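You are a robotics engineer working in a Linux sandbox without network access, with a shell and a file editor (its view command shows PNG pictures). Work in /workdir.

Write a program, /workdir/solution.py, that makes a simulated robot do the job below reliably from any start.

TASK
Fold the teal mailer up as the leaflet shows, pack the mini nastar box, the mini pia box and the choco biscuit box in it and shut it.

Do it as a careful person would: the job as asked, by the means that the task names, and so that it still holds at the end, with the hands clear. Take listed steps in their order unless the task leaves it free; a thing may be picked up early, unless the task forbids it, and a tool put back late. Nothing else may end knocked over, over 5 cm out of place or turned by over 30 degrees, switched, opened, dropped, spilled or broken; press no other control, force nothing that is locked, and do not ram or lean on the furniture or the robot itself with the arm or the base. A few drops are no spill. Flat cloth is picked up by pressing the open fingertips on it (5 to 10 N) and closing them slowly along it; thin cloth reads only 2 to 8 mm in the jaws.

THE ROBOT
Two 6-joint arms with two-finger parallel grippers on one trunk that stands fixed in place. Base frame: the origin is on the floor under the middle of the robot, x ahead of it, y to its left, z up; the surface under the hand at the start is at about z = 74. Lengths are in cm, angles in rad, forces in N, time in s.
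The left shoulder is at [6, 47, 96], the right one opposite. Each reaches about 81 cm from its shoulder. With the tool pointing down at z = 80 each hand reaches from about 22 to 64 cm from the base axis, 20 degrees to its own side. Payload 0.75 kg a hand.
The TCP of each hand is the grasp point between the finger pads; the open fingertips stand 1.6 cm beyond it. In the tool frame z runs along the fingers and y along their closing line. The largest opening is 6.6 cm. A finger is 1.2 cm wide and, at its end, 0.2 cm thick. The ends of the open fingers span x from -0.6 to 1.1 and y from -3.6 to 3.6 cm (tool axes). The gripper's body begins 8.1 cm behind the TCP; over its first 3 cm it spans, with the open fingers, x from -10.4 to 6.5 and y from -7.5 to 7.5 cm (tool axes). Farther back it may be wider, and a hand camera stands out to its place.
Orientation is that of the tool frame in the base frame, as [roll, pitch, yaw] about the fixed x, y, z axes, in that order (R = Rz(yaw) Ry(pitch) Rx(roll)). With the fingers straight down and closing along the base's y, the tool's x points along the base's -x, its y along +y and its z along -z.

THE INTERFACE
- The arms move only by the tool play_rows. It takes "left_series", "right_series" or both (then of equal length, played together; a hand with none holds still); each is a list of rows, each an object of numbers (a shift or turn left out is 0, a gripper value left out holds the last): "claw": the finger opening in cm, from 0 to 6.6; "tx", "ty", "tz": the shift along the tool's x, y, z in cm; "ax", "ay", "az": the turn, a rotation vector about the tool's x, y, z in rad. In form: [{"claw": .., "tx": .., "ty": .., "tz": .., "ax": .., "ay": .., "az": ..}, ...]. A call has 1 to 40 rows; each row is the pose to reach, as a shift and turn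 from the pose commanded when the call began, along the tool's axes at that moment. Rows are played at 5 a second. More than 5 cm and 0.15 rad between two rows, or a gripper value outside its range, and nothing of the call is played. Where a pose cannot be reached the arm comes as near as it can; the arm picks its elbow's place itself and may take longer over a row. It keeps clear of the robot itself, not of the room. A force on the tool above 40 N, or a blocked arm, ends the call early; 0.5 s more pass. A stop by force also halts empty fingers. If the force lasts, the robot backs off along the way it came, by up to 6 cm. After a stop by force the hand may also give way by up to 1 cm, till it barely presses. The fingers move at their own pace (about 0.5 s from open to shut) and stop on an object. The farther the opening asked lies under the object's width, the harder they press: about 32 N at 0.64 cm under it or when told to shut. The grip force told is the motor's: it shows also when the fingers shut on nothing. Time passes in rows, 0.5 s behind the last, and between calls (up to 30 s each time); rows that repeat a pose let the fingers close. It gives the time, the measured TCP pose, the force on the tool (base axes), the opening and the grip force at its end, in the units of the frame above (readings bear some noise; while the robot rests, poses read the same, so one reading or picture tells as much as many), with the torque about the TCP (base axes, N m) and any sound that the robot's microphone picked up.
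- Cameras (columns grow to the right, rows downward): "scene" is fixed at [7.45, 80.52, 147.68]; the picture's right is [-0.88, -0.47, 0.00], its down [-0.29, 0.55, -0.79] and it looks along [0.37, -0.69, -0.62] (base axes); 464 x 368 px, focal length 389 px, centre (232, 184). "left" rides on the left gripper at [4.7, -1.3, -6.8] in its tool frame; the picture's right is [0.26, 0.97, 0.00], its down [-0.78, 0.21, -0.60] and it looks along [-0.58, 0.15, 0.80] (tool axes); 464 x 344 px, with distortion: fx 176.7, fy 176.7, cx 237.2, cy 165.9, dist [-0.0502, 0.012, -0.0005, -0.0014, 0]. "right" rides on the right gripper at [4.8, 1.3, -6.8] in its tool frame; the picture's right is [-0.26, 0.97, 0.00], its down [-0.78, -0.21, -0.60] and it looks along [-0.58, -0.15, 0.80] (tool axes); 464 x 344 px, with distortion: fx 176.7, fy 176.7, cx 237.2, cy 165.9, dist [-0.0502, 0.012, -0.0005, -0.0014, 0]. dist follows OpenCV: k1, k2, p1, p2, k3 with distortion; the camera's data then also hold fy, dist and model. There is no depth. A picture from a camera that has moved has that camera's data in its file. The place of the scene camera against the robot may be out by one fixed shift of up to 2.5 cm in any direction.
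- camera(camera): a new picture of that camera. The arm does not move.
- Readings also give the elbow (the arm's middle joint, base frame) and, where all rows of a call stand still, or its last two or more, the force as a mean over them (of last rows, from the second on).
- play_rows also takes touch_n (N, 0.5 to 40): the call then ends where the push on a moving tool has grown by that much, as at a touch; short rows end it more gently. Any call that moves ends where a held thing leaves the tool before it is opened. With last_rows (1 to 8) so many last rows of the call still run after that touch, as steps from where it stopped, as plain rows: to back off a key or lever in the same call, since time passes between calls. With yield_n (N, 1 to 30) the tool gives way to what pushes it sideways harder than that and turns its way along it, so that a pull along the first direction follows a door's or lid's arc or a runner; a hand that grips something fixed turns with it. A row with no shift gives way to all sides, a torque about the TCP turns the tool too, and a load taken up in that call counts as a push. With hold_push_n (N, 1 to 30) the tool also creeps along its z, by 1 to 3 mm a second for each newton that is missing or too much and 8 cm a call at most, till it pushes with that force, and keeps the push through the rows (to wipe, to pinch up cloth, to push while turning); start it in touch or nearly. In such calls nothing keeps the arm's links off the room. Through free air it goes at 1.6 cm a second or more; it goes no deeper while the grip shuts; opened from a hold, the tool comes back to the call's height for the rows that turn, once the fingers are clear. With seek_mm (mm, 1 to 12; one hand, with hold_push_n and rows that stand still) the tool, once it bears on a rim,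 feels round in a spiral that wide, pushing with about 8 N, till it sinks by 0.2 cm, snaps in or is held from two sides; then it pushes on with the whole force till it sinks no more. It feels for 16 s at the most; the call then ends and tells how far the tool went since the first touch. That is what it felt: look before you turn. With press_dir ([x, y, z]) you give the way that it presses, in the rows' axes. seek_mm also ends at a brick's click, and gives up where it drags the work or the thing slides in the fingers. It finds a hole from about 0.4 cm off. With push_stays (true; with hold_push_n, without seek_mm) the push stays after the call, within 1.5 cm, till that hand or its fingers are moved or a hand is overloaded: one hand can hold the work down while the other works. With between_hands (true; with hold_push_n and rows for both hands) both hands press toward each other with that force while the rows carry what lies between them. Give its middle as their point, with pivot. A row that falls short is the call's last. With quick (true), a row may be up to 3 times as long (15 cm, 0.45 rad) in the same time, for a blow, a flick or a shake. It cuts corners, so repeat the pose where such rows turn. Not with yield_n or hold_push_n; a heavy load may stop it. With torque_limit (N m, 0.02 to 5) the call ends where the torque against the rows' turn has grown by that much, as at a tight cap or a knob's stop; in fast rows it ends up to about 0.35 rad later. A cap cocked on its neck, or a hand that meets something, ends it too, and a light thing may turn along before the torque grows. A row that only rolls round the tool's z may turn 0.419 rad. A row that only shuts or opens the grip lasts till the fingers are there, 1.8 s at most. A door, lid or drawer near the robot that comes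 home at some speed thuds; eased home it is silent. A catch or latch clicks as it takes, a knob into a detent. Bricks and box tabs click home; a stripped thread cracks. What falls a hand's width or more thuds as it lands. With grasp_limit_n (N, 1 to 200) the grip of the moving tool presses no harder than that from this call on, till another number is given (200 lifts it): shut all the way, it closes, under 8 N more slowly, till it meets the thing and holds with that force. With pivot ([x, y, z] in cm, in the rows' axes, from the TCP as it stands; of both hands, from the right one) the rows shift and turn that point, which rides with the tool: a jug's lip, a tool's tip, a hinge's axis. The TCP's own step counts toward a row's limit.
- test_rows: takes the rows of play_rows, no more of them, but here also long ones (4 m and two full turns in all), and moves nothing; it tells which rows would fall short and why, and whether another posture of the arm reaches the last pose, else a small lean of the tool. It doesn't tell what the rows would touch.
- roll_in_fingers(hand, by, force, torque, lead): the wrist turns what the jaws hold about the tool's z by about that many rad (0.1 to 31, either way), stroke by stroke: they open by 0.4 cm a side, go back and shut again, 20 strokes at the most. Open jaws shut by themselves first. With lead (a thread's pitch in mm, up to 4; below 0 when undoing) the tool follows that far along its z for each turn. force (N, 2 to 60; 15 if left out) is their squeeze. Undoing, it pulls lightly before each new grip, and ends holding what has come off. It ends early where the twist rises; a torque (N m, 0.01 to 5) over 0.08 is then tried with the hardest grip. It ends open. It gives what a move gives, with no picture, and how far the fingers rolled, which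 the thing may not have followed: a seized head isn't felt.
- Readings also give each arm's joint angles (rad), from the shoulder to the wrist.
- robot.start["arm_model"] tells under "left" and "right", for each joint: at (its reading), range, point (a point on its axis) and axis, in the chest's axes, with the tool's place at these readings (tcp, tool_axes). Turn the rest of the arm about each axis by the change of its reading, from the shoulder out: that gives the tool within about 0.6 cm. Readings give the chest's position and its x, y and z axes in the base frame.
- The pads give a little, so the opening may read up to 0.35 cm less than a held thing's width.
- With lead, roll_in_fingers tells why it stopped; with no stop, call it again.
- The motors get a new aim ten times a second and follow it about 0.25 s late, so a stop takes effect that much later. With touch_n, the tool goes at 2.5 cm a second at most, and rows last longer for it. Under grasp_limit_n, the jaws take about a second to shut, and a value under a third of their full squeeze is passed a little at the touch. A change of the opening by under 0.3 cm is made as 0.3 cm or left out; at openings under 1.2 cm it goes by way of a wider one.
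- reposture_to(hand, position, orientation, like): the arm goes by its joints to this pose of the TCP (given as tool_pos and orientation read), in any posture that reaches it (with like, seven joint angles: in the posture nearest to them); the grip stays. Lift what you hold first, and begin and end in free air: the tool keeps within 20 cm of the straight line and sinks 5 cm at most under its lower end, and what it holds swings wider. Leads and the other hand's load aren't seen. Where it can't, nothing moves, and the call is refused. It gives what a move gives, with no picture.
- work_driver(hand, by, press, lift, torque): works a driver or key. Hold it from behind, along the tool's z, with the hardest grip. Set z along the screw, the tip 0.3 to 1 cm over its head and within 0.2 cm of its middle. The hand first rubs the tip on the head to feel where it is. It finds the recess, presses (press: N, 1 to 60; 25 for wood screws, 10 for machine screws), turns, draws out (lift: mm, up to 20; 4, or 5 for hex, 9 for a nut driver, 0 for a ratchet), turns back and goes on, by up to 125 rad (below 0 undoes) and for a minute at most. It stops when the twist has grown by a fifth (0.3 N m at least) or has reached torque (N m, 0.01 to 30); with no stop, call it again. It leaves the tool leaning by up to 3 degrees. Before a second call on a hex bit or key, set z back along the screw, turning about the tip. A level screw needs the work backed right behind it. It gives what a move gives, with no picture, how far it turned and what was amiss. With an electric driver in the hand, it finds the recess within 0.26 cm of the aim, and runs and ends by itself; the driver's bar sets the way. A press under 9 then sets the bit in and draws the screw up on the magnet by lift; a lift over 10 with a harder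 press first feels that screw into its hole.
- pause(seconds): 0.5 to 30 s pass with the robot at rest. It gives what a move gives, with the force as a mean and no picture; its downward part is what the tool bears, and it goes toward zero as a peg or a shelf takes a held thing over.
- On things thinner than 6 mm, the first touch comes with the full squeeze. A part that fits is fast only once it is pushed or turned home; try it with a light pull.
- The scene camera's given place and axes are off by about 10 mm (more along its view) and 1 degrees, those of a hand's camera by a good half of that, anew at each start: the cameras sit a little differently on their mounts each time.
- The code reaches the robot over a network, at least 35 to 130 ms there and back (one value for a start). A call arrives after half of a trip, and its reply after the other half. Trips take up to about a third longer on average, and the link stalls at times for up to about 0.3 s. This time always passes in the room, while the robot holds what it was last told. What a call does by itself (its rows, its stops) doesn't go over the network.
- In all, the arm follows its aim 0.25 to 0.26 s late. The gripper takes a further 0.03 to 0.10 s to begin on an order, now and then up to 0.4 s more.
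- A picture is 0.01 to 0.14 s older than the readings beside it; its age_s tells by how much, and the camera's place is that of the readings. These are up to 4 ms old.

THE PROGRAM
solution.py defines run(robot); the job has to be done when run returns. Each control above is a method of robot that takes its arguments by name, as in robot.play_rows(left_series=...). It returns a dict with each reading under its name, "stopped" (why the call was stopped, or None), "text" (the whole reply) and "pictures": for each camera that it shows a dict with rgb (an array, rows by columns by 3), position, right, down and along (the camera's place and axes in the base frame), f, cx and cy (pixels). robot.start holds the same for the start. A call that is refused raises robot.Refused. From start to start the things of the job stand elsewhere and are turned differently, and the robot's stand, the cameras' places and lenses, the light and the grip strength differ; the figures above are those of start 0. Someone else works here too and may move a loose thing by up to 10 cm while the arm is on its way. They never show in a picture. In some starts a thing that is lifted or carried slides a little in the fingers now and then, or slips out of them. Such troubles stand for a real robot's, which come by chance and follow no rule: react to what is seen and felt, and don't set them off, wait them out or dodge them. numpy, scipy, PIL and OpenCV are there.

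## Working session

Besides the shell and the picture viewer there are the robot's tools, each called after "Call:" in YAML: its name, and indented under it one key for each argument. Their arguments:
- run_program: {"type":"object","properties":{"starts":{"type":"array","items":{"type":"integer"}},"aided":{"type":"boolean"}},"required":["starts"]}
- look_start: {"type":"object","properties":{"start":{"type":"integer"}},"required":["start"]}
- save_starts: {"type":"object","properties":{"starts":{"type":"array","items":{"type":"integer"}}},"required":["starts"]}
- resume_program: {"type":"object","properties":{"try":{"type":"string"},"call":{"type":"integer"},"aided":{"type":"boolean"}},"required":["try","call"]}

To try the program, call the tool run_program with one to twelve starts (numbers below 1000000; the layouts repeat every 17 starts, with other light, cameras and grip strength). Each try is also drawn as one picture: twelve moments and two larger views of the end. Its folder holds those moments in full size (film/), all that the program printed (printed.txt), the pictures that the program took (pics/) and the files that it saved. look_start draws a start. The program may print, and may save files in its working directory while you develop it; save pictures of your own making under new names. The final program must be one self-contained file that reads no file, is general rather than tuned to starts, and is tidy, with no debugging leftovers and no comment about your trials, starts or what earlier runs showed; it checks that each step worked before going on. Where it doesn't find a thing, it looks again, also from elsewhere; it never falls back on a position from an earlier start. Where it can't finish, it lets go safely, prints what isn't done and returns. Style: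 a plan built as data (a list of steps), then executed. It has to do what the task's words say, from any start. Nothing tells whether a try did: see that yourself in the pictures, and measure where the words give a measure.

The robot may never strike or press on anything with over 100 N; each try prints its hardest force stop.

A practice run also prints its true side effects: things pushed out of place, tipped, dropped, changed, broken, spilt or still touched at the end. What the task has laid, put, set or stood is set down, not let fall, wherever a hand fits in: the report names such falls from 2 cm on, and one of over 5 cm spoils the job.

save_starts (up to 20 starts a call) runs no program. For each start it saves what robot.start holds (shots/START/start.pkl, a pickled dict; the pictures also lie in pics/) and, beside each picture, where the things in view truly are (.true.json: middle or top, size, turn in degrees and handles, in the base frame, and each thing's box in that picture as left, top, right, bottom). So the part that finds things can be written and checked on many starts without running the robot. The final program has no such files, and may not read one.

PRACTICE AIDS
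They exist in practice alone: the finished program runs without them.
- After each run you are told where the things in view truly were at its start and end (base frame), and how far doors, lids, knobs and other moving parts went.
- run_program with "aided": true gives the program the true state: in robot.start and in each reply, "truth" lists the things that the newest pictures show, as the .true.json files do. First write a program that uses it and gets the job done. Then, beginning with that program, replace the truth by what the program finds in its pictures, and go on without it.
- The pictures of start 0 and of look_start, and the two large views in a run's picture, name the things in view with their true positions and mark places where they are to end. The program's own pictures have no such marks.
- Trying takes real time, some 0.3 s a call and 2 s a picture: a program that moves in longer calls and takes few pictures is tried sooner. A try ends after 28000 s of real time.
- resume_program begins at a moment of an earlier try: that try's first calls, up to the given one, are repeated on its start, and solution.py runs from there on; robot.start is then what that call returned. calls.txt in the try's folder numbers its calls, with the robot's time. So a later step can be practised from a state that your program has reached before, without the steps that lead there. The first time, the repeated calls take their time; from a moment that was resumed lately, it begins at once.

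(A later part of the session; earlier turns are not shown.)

```bash
cd /workdir && cat src/fold.py
```

```text
FRONT_GRIP = {       # angle of the front wall: the finger's distance from the hinge, lean, opening
    50: (6.2, 8, 3), 75: (5.1, 8, 3), 90: (4.9, 12, 3), 130: (5.7, 16, 3), 160: (5.7, 18, 3)}
EAR_BEND = {0: 42, 20: 34, 45: 18, 68: -5, 84: -32}     # angle of the back wall: that of the ear by which it is raised
TAB_GRIP = {         # side of the camera; the finger's distance from the hinge; angle of the tab: its v, azimuth, elevation
    'back ear': (-1, 3.5, {-40: (8.0, 14, 30), 0: (7.5, 12, 32), 90: (7.5, 12, 30), 134: (7.95, -3, 25)}),
    'front ear': (1, 3.5, {-30: (-8.5, -25, 70), 10: (-8.0, 0, 55)}),
    'wing': (1, 5.0, {0: (16.2, 12, 15), 90: (16.4, 12, 15), 134: (16.4, 0, 15)})}
ROLL_GRIP = {        # angle of the inner wall to the outer: the finger's distance from the hinge, tilt, slack, push in and down
    62: (1.8, 24, 1.2, 3, 0), 100: (2.3, 24, 1, 4, 4), 122: (2.8, 18, 0.3, 2, 4), 145: (3.6, 8, 0, 0, 3),
    156: (5.9, -5, 0, 0, 0), 180: (5.5, -5, 0, 0, -1)}
SHUT, AJAR = {'lid': 91, 'flap': 89}, [{'lid': 77, 'flap': 101}, {'lid': 60, 'flap': 112}, {'lid': 50, 'flap': 78}]
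KEEP = 0.59          # part of a fold that stays after it was held for some seconds
MORE = 4             # degrees by which each new try folds farther
SPRING = 0.25        # N cm by which a wall's crease resists, for each degree of the fold


def tag(aim, angles):  #DEV
    aim.angles = angles  #DEV
    return aim  #DEV


class Folding:
    """The moves that fold the mailer."""

    def reach(self, hand, aim, back=0.0, up=5.0):
        """Swing to a place clear of the aim and come to it in a straight line."""
        self.rig.swing(hand, aim.but(UP * up, back))
        self.rig.go(hand, aim, step=1.5)
        self.rig.learn(hand)

    def leave(self, hand, back=0.0, up=5.0):
        aim = self.rig.arms[hand].aim.but(push=(0, 0, 0))
        self.rig.go(hand, aim, aim.but(UP * up, back), step=2, rest=0)

    def hold(self, hand, u, v, azimuth=0, force=22, elevation=57, roll=90, claw=OPEN, against=(0, 0)):
        """Press the blank on the table with the fingertips, leaning against the push that is to come."""
        for ease in range(5):
            tip = (u + 0.7 * ease * SIDE[hand], v, CARD + 0.5 * cosd(elevation))
            aim = self.box.side_aim(hand, tip, azimuth - 3 * ease, max(elevation - 2 * ease, 46), roll, claw, centred=True)
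            if self.rig.arms[hand].can(aim.but(9 * UP), aim.but(push=self.box.R @ [*against, -force])):
                break
        if ease: dev.log('   ease', ease)  #DEV
        self.press(hand, aim, force, against)

    def press(self, hand, aim, force, against=(0, 0)):
        self.reach(hand, aim.but(UP), up=8)
        self.rig.go(hand, aim, aim.but(push=-UP * force), aim.but(push=self.box.R @ [*against, -force]), step=0.4, rest=2)

    def pinch(self, hand, aim, back, up, force=16):
        self.reach(hand, aim, back, up)
        self.rig.grip(hand, 0)
        self.rig.go(hand, aim.but(claw=0, push=-UP * force))

    def pinch_front(self, hand):
        """Hold the box down by its upright front wall."""
        point = folded('front', (SIDE[hand] * 3.5, -9.9, CARD / 2), self.box.angles)
        self.pinch(hand, self.box.side_aim(hand, point, 0, 55, 90, 4, centred=True), 0, 6)

    def pinch_side(self, hand):
        """Hold the box down by a finished side wall, leaning away from the lid."""
        for elevation in (60, 63, 66, 69):
            aim = self.box.aim((SIDE[hand] * 8.45, -1.7, 5.7), heading(-90, elevation), (1, 0, 0), 4, (0, 1, 0), centred=True)
            if self.rig.arms[hand].can(aim, margin=1.5):
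                break
        self.pinch(hand, aim, 6, 0)

    def let_go(self, hand):
        arm = self.rig.arms[hand]
        self.rig.go(hand, arm.aim.but(push=(0, 0, 0)))
        height = arm.aim.p[2] - self.box.z
        if arm.aim.claw < 1 and height > 2:
            self.rig.grip(hand, 4, rest=1)
        if self.locked >= {'left inner', 'right inner'}:
            self.leave(hand, back=5, up=2)
        else:
            self.leave(hand, up=10 - height)

    def pry(self, hand, panel, edge, outward, side, lens, folds, effort):
        """Raise a flat panel by its cut edge.

        One corner of a fingertip presses on the edge and lifts it a little by friction. The finger then rolls
        toward side, so that its other corner gets under the card, and carries the panel up."""
        box, rig = self.box, self.rig
        edge, outward, side = np.array([*edge, 0.05]), np.array([*outward, 0]), np.array([*side, 0])
        top = sum(folds.values())
        self.outcome = {name: KEEP * fold for name, fold in folds.items()}

        def at(corner, roll=0, twist=10, depth=0.0, push=(0, 0, 0)):
            up, along = UP * cosd(roll) + side * sind(roll), side * cosd(roll) - UP * sind(roll)
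            wrist, inward = outward * cosd(83) + up * sind(83), up * cosd(83) - outward * sind(83)
            tip = corner + 0.5 * (along * cosd(twist) - inward * sind(twist)) - depth * unit(up + 0.27 * outward)
            return box.aim(tip, wrist, inward * cosd(twist) + along * sind(twist), OPEN, lens * side, push)

        def on(angle, roll=26, twist=-10):
            angles = {name: fold * angle / top for name, fold in folds.items()}
            press, lift, depth = lookup({0: (9, 0, 0), 14: (9, 0.45, 0), 25: (5, 0.6, 0.3), 45: (0, 1, 0.8)}, angle)
            normal = panel_pose(panel, angles)[0][:, 2]
            return tag(at(folded(panel, edge, angles), roll, twist, depth, effort * lift * normal - press * outward), angles)

        hook = np.degrees(0.9 / (edge - [*PANELS[panel][1], 0]).dot(outward))
        self.reach(hand, at(edge + outward + 1.15 * UP))
        rig.go(hand, at(edge + 0.6 * outward, push=-2 * UP), at(edge, push=-9 * outward - 2 * UP), step=0.3)
        rig.go(hand, on(hook, 0, 10), on(hook, twist=10), on(hook), *map(on, span(hook, top, 6)), step=0.6)
        rig.wait(5)
        dev.peek(hand, 'pried')  #DEV
        free = [on(angle).but(box.R @ outward, push=(0, 0, 0)) for angle in span(top, KEEP * top - 8, 12)]
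        rig.go(hand, *free, step=1.5)
        self.leave(hand, up=5)

    def swing_front(self, hand, top):
        """Bring one finger behind the raised edge of the front wall and swing the wall in."""
        box, rig, s = self.box, self.rig, SIDE[hand]
        start, top = box.angles['front'], top + MORE * self.extra
        self.outcome = {'front': KEEP * top, 'left front ear': -15, 'right front ear': -15}

        def on(angle, gap=0.0, load=1.0):
            radius, lean, claw = lookup(FRONT_GRIP, angle)
            R = panel_pose('front', {'front': angle})[0]
            gap += 0.1 + 1.2 * max(0, sind(75 - angle))
            tip = folded('front', (s * 3, -WALL_V - radius, -gap), {'front': angle})
            tip[2] = max(tip[2], 0.5)
            push = R[:, 2] * load * SPRING * max(0, min(angle, 2.4 * (angle - start))) / radius
            wrist = np.array([s * 0.12, -sind(lean), cosd(lean)])
            push[2] = min(push[2], 0)
            return tag(box.aim(tip, wrist, (0, 1, 0), claw, (s, 0, 0), push), {'front': max(angle, box.angles['front'])})

        first = on(start, 0.5)
        self.reach(hand, first.but(box.R @ [0, -1.8, 0]), up=5)
        dev.peek(hand, 'under')  #DEV
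        rig.go(hand, first, *map(on, span(start, top, 8)))
        rig.dwell(hand)
        dev.peek(hand, 'up')  #DEV
        box.angles.update(self.outcome)  #DEV
        rig.go(hand, *[on(a, load=0) for a in span(top, top * KEEP - 18, 10)], step=1.5)
        self.leave(hand, up=5)

    def raise_back(self, hand, top):
        """Take the raised ear, swing the back wall up by it and leave the ear in line with the wall."""
        box, rig, ear = self.box, self.rig, hand + ' back ear'
        start, v = box.angles['back'], 10.2
        self.outcome = {'back': KEEP * top, ear: 0}

        def on(wall, claw=0.0, load=0.0, bend=None):
            bend = np.interp(wall, list(EAR_BEND), list(EAR_BEND.values())) if bend is None else bend
            push = panel_pose('back', {'back': wall})[0][:, 2] * load * SPRING * min(wall, 2.4 * (wall - start)) / (v - WALL_V)
            return self.pinched(hand, ear, (EAR_U + 1.7, v), 18, -1, {'back': wall, ear: bend}, claw, push)

        self.scoop(hand, ear, (12.86, v + 0.6), on(start))
        dev.peek(hand, 'held')  #DEV
        rig.go(hand, *[on(a, load=1) for a in span(start, top, 6)])
        rig.wait(4)
        dev.peek(hand, 'up')  #DEV
        rig.go(hand, *[on(top + f * (KEEP * top + 5 - top), bend=np.interp(f, [0, 0.5, 1], [-32, 0, 6])) for f in span(0, 1, 0.15)])
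        rig.grip(hand, 3.5, rest=1)
        self.leave(hand, back=8, up=0)

    def scoop(self, hand, panel, edge, aim):
        """Slip one finger under the raised edge of a panel and shut the fingers on it at the aim."""
        box, s = self.box, SIDE[hand]
        above, out = aim.R[:, 1] * np.sign(aim.R[2, 1]), box.R @ [s, 0, 0]
        tip = box.world(folded(panel, (s * edge[0], edge[1], 0), box.angles)) + 1.7 * aim.R[:, 2] - 0.8 * above
        under = Aim([*tip[:2], max(tip[2], box.z + 0.7)] + 2.5 * above, aim.R, 5)
        self.reach(hand, under.but(3 * out + 0.9 * UP))
        self.rig.go(hand, under.but(2.4 * out), under, aim.but(claw=1.5), step=0.6)
        dev.peek(hand, 'under')  #DEV
        self.rig.grip(hand, 0)

    def pinched(self, hand, panel, point, rise, lens, angles, claw=0.0, push=(0, 0, 0)):
        """The aim that has the point of a panel between the fingertips, the wrist in the panel's plane."""
        angles = {**self.box.angles, **angles}
        u, along, normal = panel_pose(panel, angles)[0].T
        wrist = SIDE[hand] * u * cosd(rise) + along * sind(rise)
        middle = folded(panel, (SIDE[hand] * point[0], point[1], CARD / 2), angles)
        return tag(self.box.aim(middle, wrist, normal, claw, lens * along, push, centred=True), angles)

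    def crease_back(self, hand, top, lid):
        """Take the lid by its edge, bend it back and with it fold the back wall far over."""
        box, rig = self.box, self.rig
        start, first, top = box.angles['back'], box.angles['lid'], top + MORE * self.extra
        self.outcome = {'back': KEEP * top, 'lid': KEEP * lid + 3, 'left back ear': -36, 'right back ear': -36}

        def on(wall, bend, claw=0.0, load=0.0):
            moment = SPRING * (min(wall, 2.4 * (wall - start)) + min(-bend, 2.4 * (first - bend)))
            down = np.interp(wall, [start, max(start + 10, 85), 156], [0, 6, 11])
            push = np.array([0, -max(0, moment / WALL_H + down * cosd(wall)) / max(sind(wall), 0.7), -down])
            return self.pinched(hand, 'lid', (6.5, LID_V + 3), 15, -1, {'back': wall, 'lid': bend}, claw, load * push)

        self.reach(hand, on(start, first, 5), back=10, up=0)
        rig.grip(hand, 0)
        dev.peek(hand, 'held')  #DEV
        rig.go(hand, *[on(a, np.interp(a, [100, top - 5], [first, lid]), load=1) for a in span(start, top, 6)])
        rig.dwell(hand)
        dev.peek(hand, 'over')  #DEV
        rig.go(hand, *[on(top + f * (97 - top), lid + f * (self.outcome['lid'] - lid)) for f in span(0, 1, 0.1)])
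        rig.grip(hand, 4, rest=1)
        self.leave(hand, back=10, up=0)

    def crease_tab(self, hand, kind, top):
        """Fold an ear or a wing in and squeeze it toward the panel it hangs on, the other finger behind that."""
        box, rig, s, panel = self.box, self.rig, SIDE[hand], f'{hand} {kind}'
        parent, (hinge, _) = PANELS[panel][:2]
        lens, lever, grips = TAB_GRIP[kind]
        leaning = box.angles[parent], 100 + MORE * self.extra if parent == 'back' else box.angles[parent]

        def on(angle, reach, force=0.0, gap=0.0):
            v, azimuth, elevation = lookup(grips, angle)
            slack = 0.56 * gap + np.interp(angle, [98, 110], [0.9, 0])
            angles = {**box.angles, panel: angle, parent: np.interp(angle, [90, 134], leaning)}
            behind = -panel_pose(parent, angles)[0][:, 2]
            tip = folded(panel, (hinge + s * reach, v, -gap), angles)
            claw = (folded(parent, (0, v, 0), angles) - tip) @ behind + slack
            push = force * panel_pose(panel, {**angles, panel: min(angle, 85)})[0][:, 2]
            return tag(box.aim(tip, heading(azimuth, elevation) * [s, 1, 1], behind, max(claw, 0), UP * lens, push), {panel: max(angle, box.angles[panel])})

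        start, top = min(box.angles[panel], 70), top + MORE * self.extra
        self.outcome = {panel: KEEP * top, parent: box.angles[parent] + (parent != 'front')}
        first = on(start, min(lever - 0.2, 4), gap=2.0)
        self.rig.swing(hand, first.but(UP, back=7))
        rig.go(hand, tag(first, None), step=1.5)
        levers = [min(lever, 4), lever]
        rig.go(hand, *[on(a, np.interp(a, [10, 50], levers), force=np.clip((a - start) / 6, 0, 4)) for a in span(start, 90, 9)],
               on(98, lever, force=4), on(110, lever, force=4), on(134, max(lever, 4.4), force=3), on(140, lever / 2 + 2.25))
        dev.peek(hand, 'in')  #DEV
        rig.go(hand, on(top, 3.3), rest=3)
        rig.wait(5)
        dev.peek(hand, 'down')  #DEV
        box.angles.update(self.outcome)  #DEV
        rig.go(hand, *[on(a, 3.3) for a in span(top, top * KEEP - 20, 12)])
        self.leave(hand, back=7, up=1)

    def raise_side(self, hand):
        """Take the side wall by its raised end and stand it up."""
        box, rig, v = self.box, self.rig, -2.5
        outer, top, inner = (f'{hand} {part}' for part in ('outer', 'top', 'inner'))
        start, first = box.angles[outer], box.angles[top] + box.angles[inner]
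        self.outcome = {outer: KEEP * 90, top: 5, inner: 18}

        def on(wall):
            bend = np.interp(wall, [start, start + 20, 90], [max(first, 42 - start), 30, 12])
            return self.pinched(hand, inner, (END_U - 1.8, v), 0, -1, {outer: wall, top: bend / 4, inner: bend * 3 / 4})

        self.scoop(hand, inner, (END_U, v), on(start))
        rig.go(hand, *map(on, span(start, 91, 6)))
        rig.wait(5)
        dev.peek(hand, 'up')  #DEV
        box.angles.update(self.outcome)  #DEV
        rig.go(hand, *map(on, span(91, KEEP * 90, 8)))
        rig.grip(hand, 3.5, rest=1)
        self.leave(hand, back=4, up=0)

    def roll_side(self, hand):
        """One finger keeps the outer wall up while the other rolls the inner wall over and down until its tab clicks in.

        That finger begins near the top, or else only one of the two creases there would give."""
        box, rig, s = self.box, self.rig, SIDE[hand]
        outer, top, inner = (f'{hand} {part}' for part in ('outer', 'top', 'inner'))
        clicks, wall, start = rig.clicks, box.angles[outer], box.angles[top] + box.angles[inner]
        self.outcome, self.otherwise = {outer: 90, top: 90, inner: 90}, [{outer: 52, top: 54, inner: 62}]

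        def on(angle, wall=90):
            reach, tilt, slack, inward, down = lookup(ROLL_GRIP, angle)
            point, upper = (s * (INNER_U + reach), -0.4, 0), min(0.6 * angle, 85)
            angles = {outer: wall, top: upper, inner: angle - upper}
            claw = (SIDE_U + 0.15 + slack - s * folded(inner, point, {**angles, outer: 90})[0]) / cosd(tilt)
            tilt += 90 - wall
            across, wrist = (s * cosd(tilt), 0, -sind(tilt)), (s * sind(tilt), -sind(12), cosd(tilt))
            return tag(box.aim(folded(inner, point, angles), wrist, across, claw, (0, -1, 0), (-s * inward, 0, -down)), angles)

        if start < 70:
            start = 62
            self.reach(hand, on(start).but(box.R @ [14 * s, 0, 0], push=(0, 0, 0)), up=3)
            rig.go(hand, on(start))
        else:
            start = np.clip(start, 115, 140)
            self.reach(hand, on(start, wall).but(back=0.5, claw=OPEN, push=(0, 0, 0)), back=7, up=0)
            dev.peek(hand, 'astride')  #DEV
            rig.go(hand, *[on(start, a) for a in span(min(wall, 89), 90, 6)])
        rig.go(hand, *map(on, span(start, 145, 6)))
        rig.wait(4)
        dev.peek(hand, 'dwelt')  #DEV
        rig.go(hand, on(150), on(156))
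        dev.peek(hand, 'rolled')  #DEV
        aim = on(180).but(claw=0)
        rig.go(hand, aim, rest=5, grasp_limit_n=200)
        dev.peek(hand, 'squeezed')  #DEV
        for squeeze in (4, 7, 11):
            rig.go(hand, aim, rest=4, grasp_limit_n=squeeze)
            rig.go(hand, aim.but(-0.6 * UP, push=-(4 + 2 * squeeze) * UP), rest=4)
            dev.peek(hand, 'pulled')  #DEV
            if rig.clicks > clicks:
                break
            rig.go(hand, aim.but(-UP, claw=1.5), rest=2)
            rig.go(hand, aim.but(0.6 * UP, claw=1.5), aim.but(claw=1.5))
        rig.go(hand, rig.arms[hand].aim.but(push=(0, 0, 0)))
        box.angles.update(self.outcome)  #DEV
        rig.grip(hand, 3)
        self.leave(hand, up=9)
        self.flatten_side(hand, 18 if rig.clicks > clicks else 28)

    def flatten_side(self, hand, force):
        """Press the top of a rolled side wall flat with one finger, the other one behind the wall."""
        rig, out = self.rig, self.box.R @ [SIDE[hand], 0, 0]
        behind, on_top = (self.box.side_aim(hand, (SIDE[hand] * 8.9, -0.4, 4), 0, 18, 0, claw) for claw in (5.5, 3.2))
        self.reach(hand, behind.but(8 * out), up=7)
        rig.go(hand, behind)
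        dev.peek(hand, 'behind')  #DEV
        rig.go(hand, on_top, on_top.but(push=-force * UP), rest=15)
        dev.peek(hand, 'flat')  #DEV
        rig.go(hand, on_top, behind, behind.but(8 * out))

    def end_is_up(self, hand):
        return folded(hand + ' inner', (SIDE[hand] * END_U, 0, 0), self.box.angles)[2] > 1.4

    def is_locked(self, hand):
        return hand + ' inner' in self.locked

    def hold_side(self, hand, force=25):
        """Hold the box down by the top of a side wall, clear of the lid."""
        aim = self.box.side_aim(hand, (SIDE[hand] * 8.1, -1.2, WALL_H + 0.9), 0, 30, 90, 4.5, centred=True)
        self.reach(hand, aim.but(UP), back=3, up=3)
        self.rig.go(hand, aim, aim.but(push=-force * UP), step=0.4, rest=2)

    def crease_flap(self, hand, top):
        """Take the tuck flap by its side edge, raise the lid by it if that leans far over, and roll it toward the lid."""
        box, rig = self.box, self.rig

        def on(lid, flap, claw=0.0):
            return self.pinched(hand, 'flap', (5.7, FLAP_V + 3.5), 0, 1, {'lid': lid, 'flap': flap}, claw)

        first, start, top = box.angles['lid'], box.angles['flap'], top + MORE * self.extra
        lid, rest = min(first, -15), min(first, 15)
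        self.outcome = {'lid': rest, 'flap': KEEP * top}
        self.reach(hand, on(first, start, 4.5), back=7, up=0)
        rig.grip(hand, 0)
        dev.peek(hand, 'held')  #DEV
        rig.go(hand, *[on(a, start) for a in span(first, lid, 5)], *[on(lid, a) for a in span(start, top, 6)])
        rig.wait(5)
        dev.peek(hand, 'over')  #DEV
        box.angles.update(self.outcome)  #DEV
        rig.go(hand, *[on(lid, a) for a in span(top, KEEP * top, 8)], *[on(a, KEEP * top) for a in span(lid, rest, 5)])
        rig.grip(hand, 2.5, rest=1)
        self.leave(hand, back=10, up=0)

    def tip_lid(self, hand, top):
        """Push the lid forward from behind until it stays leaning over the box."""
        box, rig, s = self.box, self.rig, SIDE[hand]

        def on(angle, gap=0.0):
            angles = {**box.angles, 'lid': angle}
            tip = folded('lid', (s * 4.2, LID_V + 5, -gap - np.interp(angle, [-30, 20], [1, 0.4])), angles)
            push = panel_pose('lid', angles)[0][:, 2] * max(0, SPRING * angle / 6) * (gap == 0)
            grip = lookup({-40: (14, 14), 20: (20, 20), 70: (5, 45)}, angle)
            return tag(box.side_aim(hand, tip, *grip, 0, 0, push), {'lid': max(angle, box.angles['lid'])})

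        start, top = box.angles['lid'], top + MORE * self.extra
        self.outcome = {'lid': 0.4 * top}
        self.reach(hand, on(start, 1.5), back=7, up=0)
        rig.go(hand, *map(on, span(start, top, 6)))
        rig.wait(5)
        dev.peek(hand, 'over')  #DEV
        box.angles.update(self.outcome)  #DEV
        rig.go(hand, *map(on, span(top, KEEP * top - 5, 8)), on(KEEP * top - 5, 1.5))
        self.leave(hand, back=7, up=0)

    def tuck(self, hand):
        """Straddle the ridge of lid and flap, squeeze the flap in and steer it down behind the front wall."""
        box, rig, s = self.box, self.rig, SIDE[hand]
        reach, lid, flap = 3.6, box.angles['lid'], box.angles['flap']

        def on(lid, flap, push=0.0):
            angles = {**box.angles, 'lid': lid, 'flap': flap}
            on_lid = folded('lid', (s, FLAP_V - reach, -0.05), angles)
            across = folded('flap', (s, FLAP_V + reach, -0.05), angles) - on_lid
            wrist = unit(np.cross(across, (1, 0, 0))) + [lean * s, 0, 0]
            return tag(box.aim(on_lid, wrist, across, np.linalg.norm(across), (s, 0, 0), -push * UP), angles)

        for lean in (0.3, 0.4, 0.5, 0.65, 0.8):
            if rig.arms[hand].can(on(lid, flap).but(3 * UP, back=1), on(lid, flap)):
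                break
        dev.log('   lean', lean)  #DEV
        self.outcome, self.otherwise = SHUT, AJAR
        self.reach(hand, on(lid, flap).but(back=1, claw=OPEN), up=3)
        rig.go(hand, on(lid, flap).but(claw=OPEN))
        rig.trim(hand)
        dev.peek(hand, 'above')  #DEV
        rig.go(hand, *[on(lid, a) for a in span(flap, 126, 6)], rest=3)
        dev.peek(hand, 'bent')  #DEV
        rig.go(hand, *[on(a, 126, push=2) for a in span(lid, 54, 3)], rest=2)
        dev.peek(hand, 'in')  #DEV
        box.angles.update(self.outcome)  #DEV
        rig.go(hand, on(56, 116, 3), on(59, 104, 3), self.on_lid(hand, 63, 4), step=0.5)
        self.lower_lid(hand, 63)

    def on_lid(self, hand, angle, push):
        s = SIDE[hand]
        tip = folded('lid', (s, FLAP_V - 3.6, -0.05), {**self.box.angles, 'lid': angle})
        return self.box.aim(tip, (0.3 * s, np.interp(angle, [55, 90], [-0.35, -0.15]), 1), (0, -1, 0), 6, (s, 0, 0), -push * UP)

    def lower_lid(self, hand, start):
        self.rig.go(hand, *[self.on_lid(hand, a, 6) for a in span(min(start, 89), 90, 14)], step=0.5)
        dev.peek(hand, 'down')  #DEV
        self.rig.go(hand, self.on_lid(hand, 90, 18), rest=4)
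        dev.peek(hand, 'pressed')  #DEV
        self.rig.wait(4)
        self.leave(hand, up=8)

    def press_lid(self, hand):
        """Press the lid home, its flap being in the box."""
        start = self.box.angles['lid']
        self.outcome, self.otherwise = SHUT, AJAR
        self.reach(hand, self.on_lid(hand, start, 0).but(UP), up=4)
        self.lower_lid(hand, start)
```

```bash
cd /workdir && cat src/handle.py src/plan.py
```

```text
BLANK_PLACES = [(37.3, y, yaw) for y in (-1, -3, -5, -7, -9, -11) for yaw in (-90, -95)]
BOX_PLACES = [(37.3, -1, -90), (36.5, -2, -90), (35.7, -2.5, -90), (35, -3, -90), (35, -3, -85)]
ROOM = [mirrored([(31, -15), (31, 16)]), mirrored([(20, 16), (20, 31)])]     # the hands come low within this
ELBOW_ROOM = [mirrored([(44, 0), (44, 9), (36, 11), (30, 14), (12, 14.5)])]     # and the arms within this
FLAT_SPOTS = [(0, 0), (0, 25)] + mirrored([(20, 0), (13, 0), (6, -9), (6, 8.5), (10.6, 8.5), (10.5, 17), (5, 17)])
FINGERS = [rectangle(4, 9.6)]
GRIP_HEIGHT = 0.85
GOOD_GRIP, TOUCH = 8, 7.5      # N with which a good is held, and at which a sinking hand stops


class Handling:
    """The moves that shift the blank and carry the goods."""

    def choose_workplaces(self):
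        """The handiest places clear of the leaflet: for the flat blank, and for the box once its long walls stand."""
        obstacles = grown(self.bench.fixtures & (MAP_X > 40), 1.5)

        def best(poses, outlines):
            return np.array(min(poses, key=lambda pose: (footprint(outlines, [pose]) & obstacles).sum()), float)

        return best(BLANK_PLACES, BLANK), best(BOX_PLACES, ELBOW_ROOM)

    @property
    def workplace(self):
        return self.workplaces[int(min(self.box.angles['front'], self.box.angles['back']) > 70)]

    def route(self):
        """Poses through which the blank gets to the workplace, clear of the leaflet and of as many goods as may be."""
        start, obstacles, goods = self.box.pose, grown(self.bench.fixtures & (MAP_X > 40), 1.5), grown(self.bench.goods(), 1.5)
        way = self.workplace - start
        way[2] = wrap(way[2])

        def bent(dx, dy):
            return [start + f * way + np.sin(np.pi * f) * np.array([dx, dy, 0]) for f in np.linspace(0, 1, 11)]

        def cost(bend):
            swept = footprint(BLANK, bent(*bend))
            return 50 * (swept & obstacles).sum() + (swept & goods).sum() + 8 * np.hypot(*bend)

        return bent(*min(product((0, -3, 3), (0, -4, 4, -8, 8)), key=cost))

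    def room(self):
        """The cells where no good may lie."""
        return footprint(ROOM, self.workplaces) | grown(footprint(BLANK, self.route()), 2)

    def in_the_way(self):
        room = self.room()
        return [name for name, place in self.bench.places.items()
                if place is None or (footprint([rectangle(*GOODS[name])], [place]) & room).any()]

    def has_room(self):
        return not self.in_the_way()

    def lies_square(self, slack=1.0):
        return (np.abs(wrap(self.box.pose - self.workplace)) < slack * np.array([0.8, 1.1, 2.6])).all()

    def is_flat(self):
        return all(abs(angle) < 8 for angle in self.box.angles.values())

    def drag_spots(self, hand):
        """Where a hand may press on the mailer to slide it."""
        if self.is_flat():
            return [(u, v, CARD + 0.25) for u, v in FLAT_SPOTS]
        if self.is_locked(hand):
            return [(SIDE[hand] * 8.3, -1.2, WALL_H + 0.5)] if self.box.angles['lid'] < 5 else []
        return [(SIDE[hand] * 14.5, 0, CARD + 0.25)] if self.box.angles[hand + ' outer'] < 10 else []

    def drag(self):
        """Press on the mailer with both hands and slide it along its route, as far as they reach."""
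        poses, flat = np.array(self.route()), self.is_flat()

        def on(hand, spot, pose):
            frame = Mailer(*Mailer(*pose).world(spot)[:2], MIDDLE.pose[2] if flat else pose[2], self.box.z)
            return frame.side_aim(hand, (0, 0, spot[2]), 0, 60, 90, 0, centred=True)

        def options(hand):
            for spot in self.drag_spots(hand):
                aims = [on(hand, spot, pose) for pose in poses]
                within = [self.rig.arms[hand].can(aim.but(9 * UP), aim, margin=1 + self.extra) for aim in aims]
                yield spot, np.array([aim.p for aim in aims]), np.array(within)

        def merit(pair):
            (_, left, left_can), (_, right, right_can) = pair
            count = np.cumprod(left_can & right_can & (left[:, 1] - right[:, 1] > 13)).sum()
            return count, min(np.linalg.norm(left[0] - right[0]), 30) - 0.1 * (left[:, 0] + right[:, 0]).max()

        pair = max(product(*map(options, HANDS)), key=merit, default=None)
        count = merit(pair)[0] if pair else 0
        if count < 3:
            raise Trouble('the hands cannot slide the mailer')
        spots, before = {hand: option[0] for hand, option in zip(HANDS, pair)}, self.box.pose.copy()
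        dev.log('   drag', spots, count, poses[count - 1])  #DEV
        for hand in HANDS:
            self.park(hand)
        self.inspect('right', shift=0.2)
        if np.abs(self.box.pose - before).max() > 2:
            return
        for hand in HANDS:
            self.press(hand, on(hand, spots[hand], poses[0]), 11)
        length = max(np.linalg.norm(np.diff(path[:count], axis=0), axis=1).sum() for _, path, _ in pair)
        way = [lookup(dict(enumerate(poses)), k) for k in np.linspace(0, count - 1, int(length / 0.7) + 4)]
        aims = {hand: [on(hand, spots[hand], pose) for pose in way + way[-1:] * 2] for hand in HANDS}
        self.rig.together({hand: [b.but(push=4 * unit(b.p - a.p + 1e-6 * UP) * [1, 1, 0] - 11 * UP) for a, b in zip(course, course[1:])]
                           for hand, course in aims.items()})
        self.box.pose = np.array([*way[-1][:2], wrap(way[-1][2])])
        for hand in HANDS:
            self.leave(hand, up=8)
            self.park(hand)
        self.inspect('right', shift=1.5)

    def grip_at(self, place, height, lean, claw=0.0):
        """The aim that has a good at this place between the fingers, the tool leaning along the good."""
        return Mailer(*place, self.box.z).aim((0, 0, height), heading(0, 90 - lean), (0, 1, 0), claw, (1, 0, 0), centred=True)

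    def hands_for(self, place):
        return HANDS if place[1] > self.workplace[1] else HANDS[::-1]

    def grips(self, hand, place):
        """The ways (turned place, lean) in which the hand can take a good there, the most upright first."""
        for lean, turn in product((0, -6, 6, -12, 12, -24), (0, 180)):
            aim = self.grip_at(np.add(place, (0, 0, turn)), GRIP_HEIGHT, lean)
            if self.rig.arms[hand].can(aim.but(8 * UP), aim, margin=1.5 + self.extra):
                yield np.add(place, (0, 0, turn)), lean

    def is_handy(self, place):
        """Whether a good at this place can be taken with the tool upright."""
        return any(lean == 0 for _, lean in islice(self.grips(self.hands_for(place)[0], place), 1))

    def note_goods(self, names, views):
        """Bring the places of these goods up to date, as far as the views show them."""
        places = self.bench.places
        for name in names:
            found = self.bench.find(name, views, near=places[name])
            places[name] = places[name] if found is None else found

    def sight(self, name, hand):
        """Look at a good and its neighbours with a hand's camera. Returns how far from its expected place it lies."""
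        view, places, before = self.picture(hand), self.bench.places, self.bench.places[name]
        self.belief.place(view)
        self.note_goods([other for other, place in places.items()
                         if other != name and place is not None and np.hypot(*(place - before)[:2]) < 25], [view])
        place = places[name] = self.bench.find(name, [view], near=before)
        dev.good(self, name, place)  #DEV
        dev.log('   places', *places.values())  #DEV
        if dev.DRY: place = self.bench.places[name] = before  #DEV
        return np.full(3, np.inf) if place is None else wrap(place - before, 180)

    def locate(self, name):
        """Look at a good from above; if it is not there, look for it all over the table. Returns the hand above it."""
        for _ in range(3):
            place = self.bench.places[name]
            if place is not None:
                hand = self.hands_for(place)[0]
                aims = [self.grip_at(place, GRIP_HEIGHT, lean, OPEN).but(11 * UP) for place, lean in islice(self.grips(hand, place), 1)]
                self.rig.swing(hand, aims[0] if aims and self.rig.arms[hand].can(aims[0]) else self.overlook(hand, place))
                if np.hypot(*self.sight(name, hand)[:2]) < 2:
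                    return hand
            if self.bench.places[name] is None:
                views = self.tour(MIDDLE, SURVEY[:2] + SURVEY[-1:])
                for view in views:
                    self.belief.place(view)
                self.bench.places[name] = self.bench.find(name, views)
        raise Trouble(f'the {name} was not found')

    def fingertips_on(self, hand, place, height, claw):
        """An aim for pressing on a spot, the fingers side by side as the robot sees them, leaning as need be."""
        for lean, turn in product((0, 12, 24, 36), (0, 180)):
            toward = unit([*(self.rig.arms[hand].points[1][:2] - place[:2]), 0])
            if place[0] < 30:
                toward = np.array([1.0, 0, 0])
            aim = Mailer(0, 0, 0, self.box.z).aim((*place[:2], height), UP * cosd(lean) + toward * sind(lean),
                                                  np.cross(toward, UP), claw, toward * cosd(turn), centred=True)
            if self.rig.arms[hand].can(aim.but(6 * UP), aim, margin=1.5 + self.extra):
                return aim
        raise Trouble(f'the {hand} hand cannot reach {place[:2].round()}')

    def overlook(self, hand, place):
        return self.fingertips_on(hand, place, GOOD_HEIGHT + 8, OPEN)

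    def is_free(self, name, hand, place):
        """Whether the fingers can get round a good at that place."""
        others = self.bench.goods(but=name) | footprint(BLANK[:1] if self.locked else BLANK, [self.box.pose]) * bool(self.locked)
        return not (footprint(FINGERS, [place]) & others).any() and any(self.grips(hand, place))

    def slide(self, hand, name):
        """Press on a good that cannot be taken where it lies, and slide it to where it can."""
        place, outline = self.bench.places[name], [rectangle(*GOODS[name])]
        obstacles = self.bench.goods(but=name) | footprint(BLANK[:1] if self.locked else BLANK, [self.box.pose])
        obstacles = grown(obstacles, 0.7) | self.bench.fixtures & (MAP_X > 40)
        shifts = [length * heading(azimuth, 0) for length in (3, 5, 8, 12) for azimuth in range(0, 360, 30)]
        shifts.sort(key=lambda d: (footprint(outline, [place + d * f for f in (0.5, 1)]) & obstacles).sum() // 4)
        shift = next((d for d in shifts if all(self.is_free(name, hand, place + d * f) for f in (0.7, 1))), None)
        if shift is None:
            raise Trouble(f'the {name} cannot be taken')
        aim = self.fingertips_on(hand, place, GOOD_HEIGHT, 3)
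        self.reach(hand, aim.but(0.6 * UP), up=6)
        self.rig.lower(hand, aim.p[2] - 0.6, TOUCH - 2)
        self.rig.go(hand, self.rig.arms[hand].aim.but(shift, push=3 * unit(shift) - 6 * UP), step=0.8)
        self.leave(hand, up=6)
        self.bench.places[name] = place + shift

    def take(self, hand, name, aim):
        """Check from close above that the good lies at the aim, and grip it lightly."""
        rig, arm = self.rig, self.rig.arms[hand]
        self.reach(hand, aim.but(2.5 * UP, claw=OPEN), up=5)
        rig.trim(hand)
        error = self.sight(name, hand)
        if (np.abs(error) > (1.3, 1.3, 12)).any():
            raise Trouble(f'the {name} has been moved')
        rig.go(hand, arm.aim.but([*error[:2], -0.5]), step=0.6)
        if rig.lower(hand, aim.p[2], TOUCH + self.extra) > 0.3:
            raise Trouble(f'a finger met something beside the {name}')
        rig.grip(hand, 0, limit=GOOD_GRIP, rest=6)
        dev.log('   width', arm.width)  #DEV
        if dev.DRY: arm.width = GOODS[name][1]  #DEV
        if abs(arm.width - GOODS[name][1] + 0.2) > 0.5:
            raise Trouble(f'the fingers have missed the {name}')

    def carry(self, name, course, most_lean):
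        """Take a good and set it down at the end of the course, a list of (place, height of the fingertips).

        course is a function of the hand that gives such lists, the best first."""
        hand = self.locate(name)
        for _ in range(3):
            if not self.is_free(name, hand, self.bench.places[name]):
                self.slide(hand, name)
                hand = self.locate(name)
        rig, arm, places = self.rig, self.rig.arms[hand], self.bench.places
        grips = [(place, lean) for place, lean in self.grips(hand, places[name]) if abs(lean) <= most_lean]
        for stations, (place, lean), turn in ((c, g, t) for c in course(hand) for g in grips for t in (0, 180)):
            first = self.grip_at(place, GRIP_HEIGHT, lean)
            aims = [self.grip_at(np.add(station, (0, 0, turn)), height, lean) for station, height in stations]
            if abs(wrap(stations[0][0][2] + turn - place[2])) < 135 and arm.can(first.but(3 * UP), *aims, margin=1.5):
                break
        else:
            raise Trouble(f'there is no way to carry the {name}')
        dev.log('   carry', hand, place, lean, stations[-1], turn)  #DEV
        self.take(hand, name, first)
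        width, rig.loaded = arm.width, True
        try:
            rig.go(hand, first.but(3 * UP), *aims[:-1], step=2)
            rig.trim(hand)
            if rig.lower(hand, aims[-1].p[2], TOUCH + self.extra) > 0.8:
                raise Trouble(f'the {name} met something on its way down')
        except Slipped:
            places[name] = np.array([*arm.aim.p[:2], place[2]])
            raise
        except Trouble:
            high = max(aim.p[2] for aim in aims) * UP
            rig.go(hand, *[aim.but(high - aim.p * UP, claw=0) for aim in (arm.aim, first)], first)
            raise
        finally:
            rig.loaded = False
        rig.grip(hand, width + 0.6, limit=GOOD_GRIP)
        places[name] = stations[-1][0]
        self.leave(hand, up=1.3)
        for claw in (4.3, width + 0.6):     # this frees fingers that are wedged between the box's walls
            rig.grip(hand, claw, limit=GOOD_GRIP)
        self.leave(hand, up=max(0, self.box.z + 10.3 - arm.aim.p[2]))
        rig.grip(hand, OPEN, rest=0)
        return hand

    def put_aside(self, name):
        """Carry a good to the nearest free place from which it is easily taken."""
        def course(hand):
            here, spots = self.bench.places[name], []
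            taken = np.float32(self.room() | self.bench.fixtures | self.bench.unseen | grown(self.bench.goods(but=name), 2))
            near = np.hypot(*(np.array([MAP_X, MAP_Y]).T - self.rig.arms[hand].points[1][:2]).T) < 56
            for yaw in range(0, 180, 30):
                covered = cv2.filter2D(taken, -1, stencil([rectangle(*np.add(GOODS[name], 2.4))], yaw, 8))
                free = (covered < 0.5) & near & (MAP_X % 2 == 0) & (MAP_Y % 2 == 0) & (MAP_X > 27)
                spots += [np.array([x, y, yaw]) for x, y in zip(MAP_X[free], MAP_Y[free])]
            spots.sort(key=lambda spot: np.hypot(*(spot - here)[:2]) + abs(wrap(spot[2] - here[2], 180)) / 30)
            return ([(spot, GRIP_HEIGHT + 3), (spot, GRIP_HEIGHT + 0.1)] for spot in spots[:60] if self.is_handy(spot))

        self.retire(OTHER[self.hands_for(self.bench.places[name])[0]])
        hand = self.carry(name, course, 24)
        self.locate(name)
        self.retire(hand)

    def clear_away(self):
        """Put aside the goods that are in the way, the farthest first."""
        for name in GOODS:
            if self.bench.places[name] is None:
                self.retire(self.locate(name))
        for name in sorted(self.in_the_way(), key=lambda name: -self.bench.places[name][0]):
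            self.put_aside(name)

    def pack(self, name):
        """Lay a good in the box, on those that are in it."""
        box, level = self.box, CARD + GOOD_HEIGHT * len(self.packed)

        def course(hand):
            return [[(np.array([*box.world((SIDE[hand] * u, 0, 0))[:2], box.pose[2]]), height) for u, height in
                     ((23, 4), (17, 10.3), (0, 10.3), (0, max(2.45, level + GRIP_HEIGHT + 0.2)))]]

        if self.extra and self.look_inside('right', name, level):
            return
        if self.bench.places[name] is not None and not self.is_handy(self.bench.places[name]):
            self.put_aside(name)
            for hand in HANDS:
                self.park(hand)
        self.look_inside(self.carry(name, course, 12), name, level)

    def look_inside(self, hand, name, level):
        """Look into the box from above, and note the good as packed if it lies there."""
        box = self.box
        self.rig.swing(hand, box.side_aim(hand, (SIDE[hand] * 2.5, -1, 12), 0, 78, 90, OPEN, centred=True))
        view = self.picture(hand)
        self.belief.doubt(0.7, 2)
        self.belief.absorb(view)
        place = self.bench.find(name, [view], level, near=box.pose, radius=4)
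        dev.good(self, name, place)  #DEV
        if dev.DRY: place = box.pose  #DEV
        if place is not None and (np.abs(box.local([*place[:2], 0])[:2]) < (5, 3.5)).all():
            self.packed.append(name)
            self.bench.places[name] = None
        self.park(hand)
        self.inspect(hand)
        return name in self.packed

    def is_packed(self, name):
        return name in self.packed


# The plan. Poses are (fingertips in the mailer's frame for the right hand, azimuth, elevation, roll).
MIDDLE = Mailer(36, 0, -90)
PARK = ((21, -3, 15), 0, 38, 0)
SURVEY = [((30, 8, 22), 0, 88, 150), ((8, 6, 14), 0, 85, 150), ((10, 2, 10), 0, 45, 90), ((16, -2, 9), 10, 30, 0),
          ((14, 2, 12), 5, 50, -45), ((6, -2, 16), 0, 88, 0), ((22, 6, 22), 0, 88, 0), ((36, -4, 22), 0, 90, 0)]
CLOSE_SURVEY = [((14, 0, 9), 0, 25, -30), ((10, -3, 9), 0, 82, 0), ((10, 0, 9), 0, 80, 150), ((12, 0, 8), 0, 40, 90), PARK]
TRIES = 8

# hand: the one that works; move: a method and its values; goal: ranges of fold angles, or a method that tells;
# hold: how the other hand holds the mailer meanwhile.
Step = namedtuple('Step', 'hand move goal hold', defaults=(None, None))
BY_FRONT, BY_SIDE, ON_SIDE = ('pinch_front',), ('pinch_side',), ('hold_side',)
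BY_END = ('hold', -14.5, 0.8, 0, 28, 53)
DRAG = Step(None, ('drag',), ('lies_square',))
BRING_BACK = Step(None, ('drag',), ('lies_square', 2))
MAKE_ROOM = Step(None, ('clear_away',), ('has_room',))
PRY_FRONT = Step('right', ('pry', 'front', (2.2, -12.2), (0, -1), (1, 0), 1, {'front': 88}, 3.8), {'front': (35, 110)},
                 ('hold', 0.5, 2.5, 14, 25, 47, 90, OPEN, (0, -5)))


def tab(hand, kind, least, hold):
    return f'fold the {hand} {kind} in', [Step(hand, ('crease_tab', kind, 158), {f'{hand} {kind}': (least, 125)}, hold)]


def side_wall(hand):
    s, outer, top, inner = SIDE[hand], hand + ' outer', hand + ' top', hand + ' inner'
    return f'roll the {hand} side wall over the ears', [
        Step(hand, ('pry', inner, (s * END_U, -2), (s, 0), (0, -1), 1, {top: 14, inner: 46}, 2.2), ('end_is_up', hand), BY_FRONT),
        Step(hand, ('raise_side',), {outer: (38, 100)}, BY_FRONT),
        Step(hand, ('roll_side',), ('is_locked', hand), BY_FRONT)]


PLAN = [
    ('find the things', [Step(None, ('survey',))]),
    ('make room', [MAKE_ROOM]),
    ('lay the blank square and measure it', [DRAG, Step(None, ('calibrate',))]),
    ('keep the room free', [MAKE_ROOM]),
    ('raise the front wall', [PRY_FRONT]),
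    ('stand the back wall up', [
        Step('right', ('pry', 'right back ear', (12.86, 8.6), (1, 0), (0, -1), 1, {'right back ear': 48}, 2.5),
             [{'right back ear': (15, 70)}, {'back': (15, 110)}], ('hold', -3, 8.3, 5, 25, 52, 90, OPEN, (5, 0))),
        Step('right', ('raise_back', 84), {'back': (34, 110), 'right back ear': (-70, 11)},
             ('hold', -4.5, -1.7, 0, 22, 80, 180, 0)),
        Step('right', ('crease_back', 156, -68), {'back': (82, 110)}, BY_END)]),
    ('stand the front wall up', [PRY_FRONT, Step('right', ('swing_front', 151), {'front': (82, 110)}, BY_END)]),
    ('bring the box within easy reach', [BRING_BACK]),
    *[tab(hand, kind, 86, BY_FRONT) for hand in HANDS[::-1] for kind in ('back ear', 'front ear')],
    *[side_wall(hand) for hand in HANDS],
    *[(f'pack the {name}', [BRING_BACK, Step(None, ('pack', name), ('is_packed', name))]) for name in GOODS],
    ('fold the tuck flap', [Step('right', ('crease_flap', 140), {'flap': (70, 110)}, BY_SIDE)]),
    *[tab(hand, 'wing', 92, BY_SIDE) for hand in HANDS[::-1]],
    ('shut the lid', [
        Step('right', ('crease_flap', 140), {'flap': (70, 110), 'lid': (-60, 38)}, ON_SIDE),
        Step('right', ('tip_lid', 58), {'flap': (70, 110), 'lid': (12, 38)}, ON_SIDE),
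        Step('right', ('tuck',), [{'flap': (85, 140), 'lid': (62, 100)}, {'flap': (98, 140), 'lid': (46, 100)}]),
        Step('right', ('press_lid',), {'lid': (87, 100)})]),
]
```

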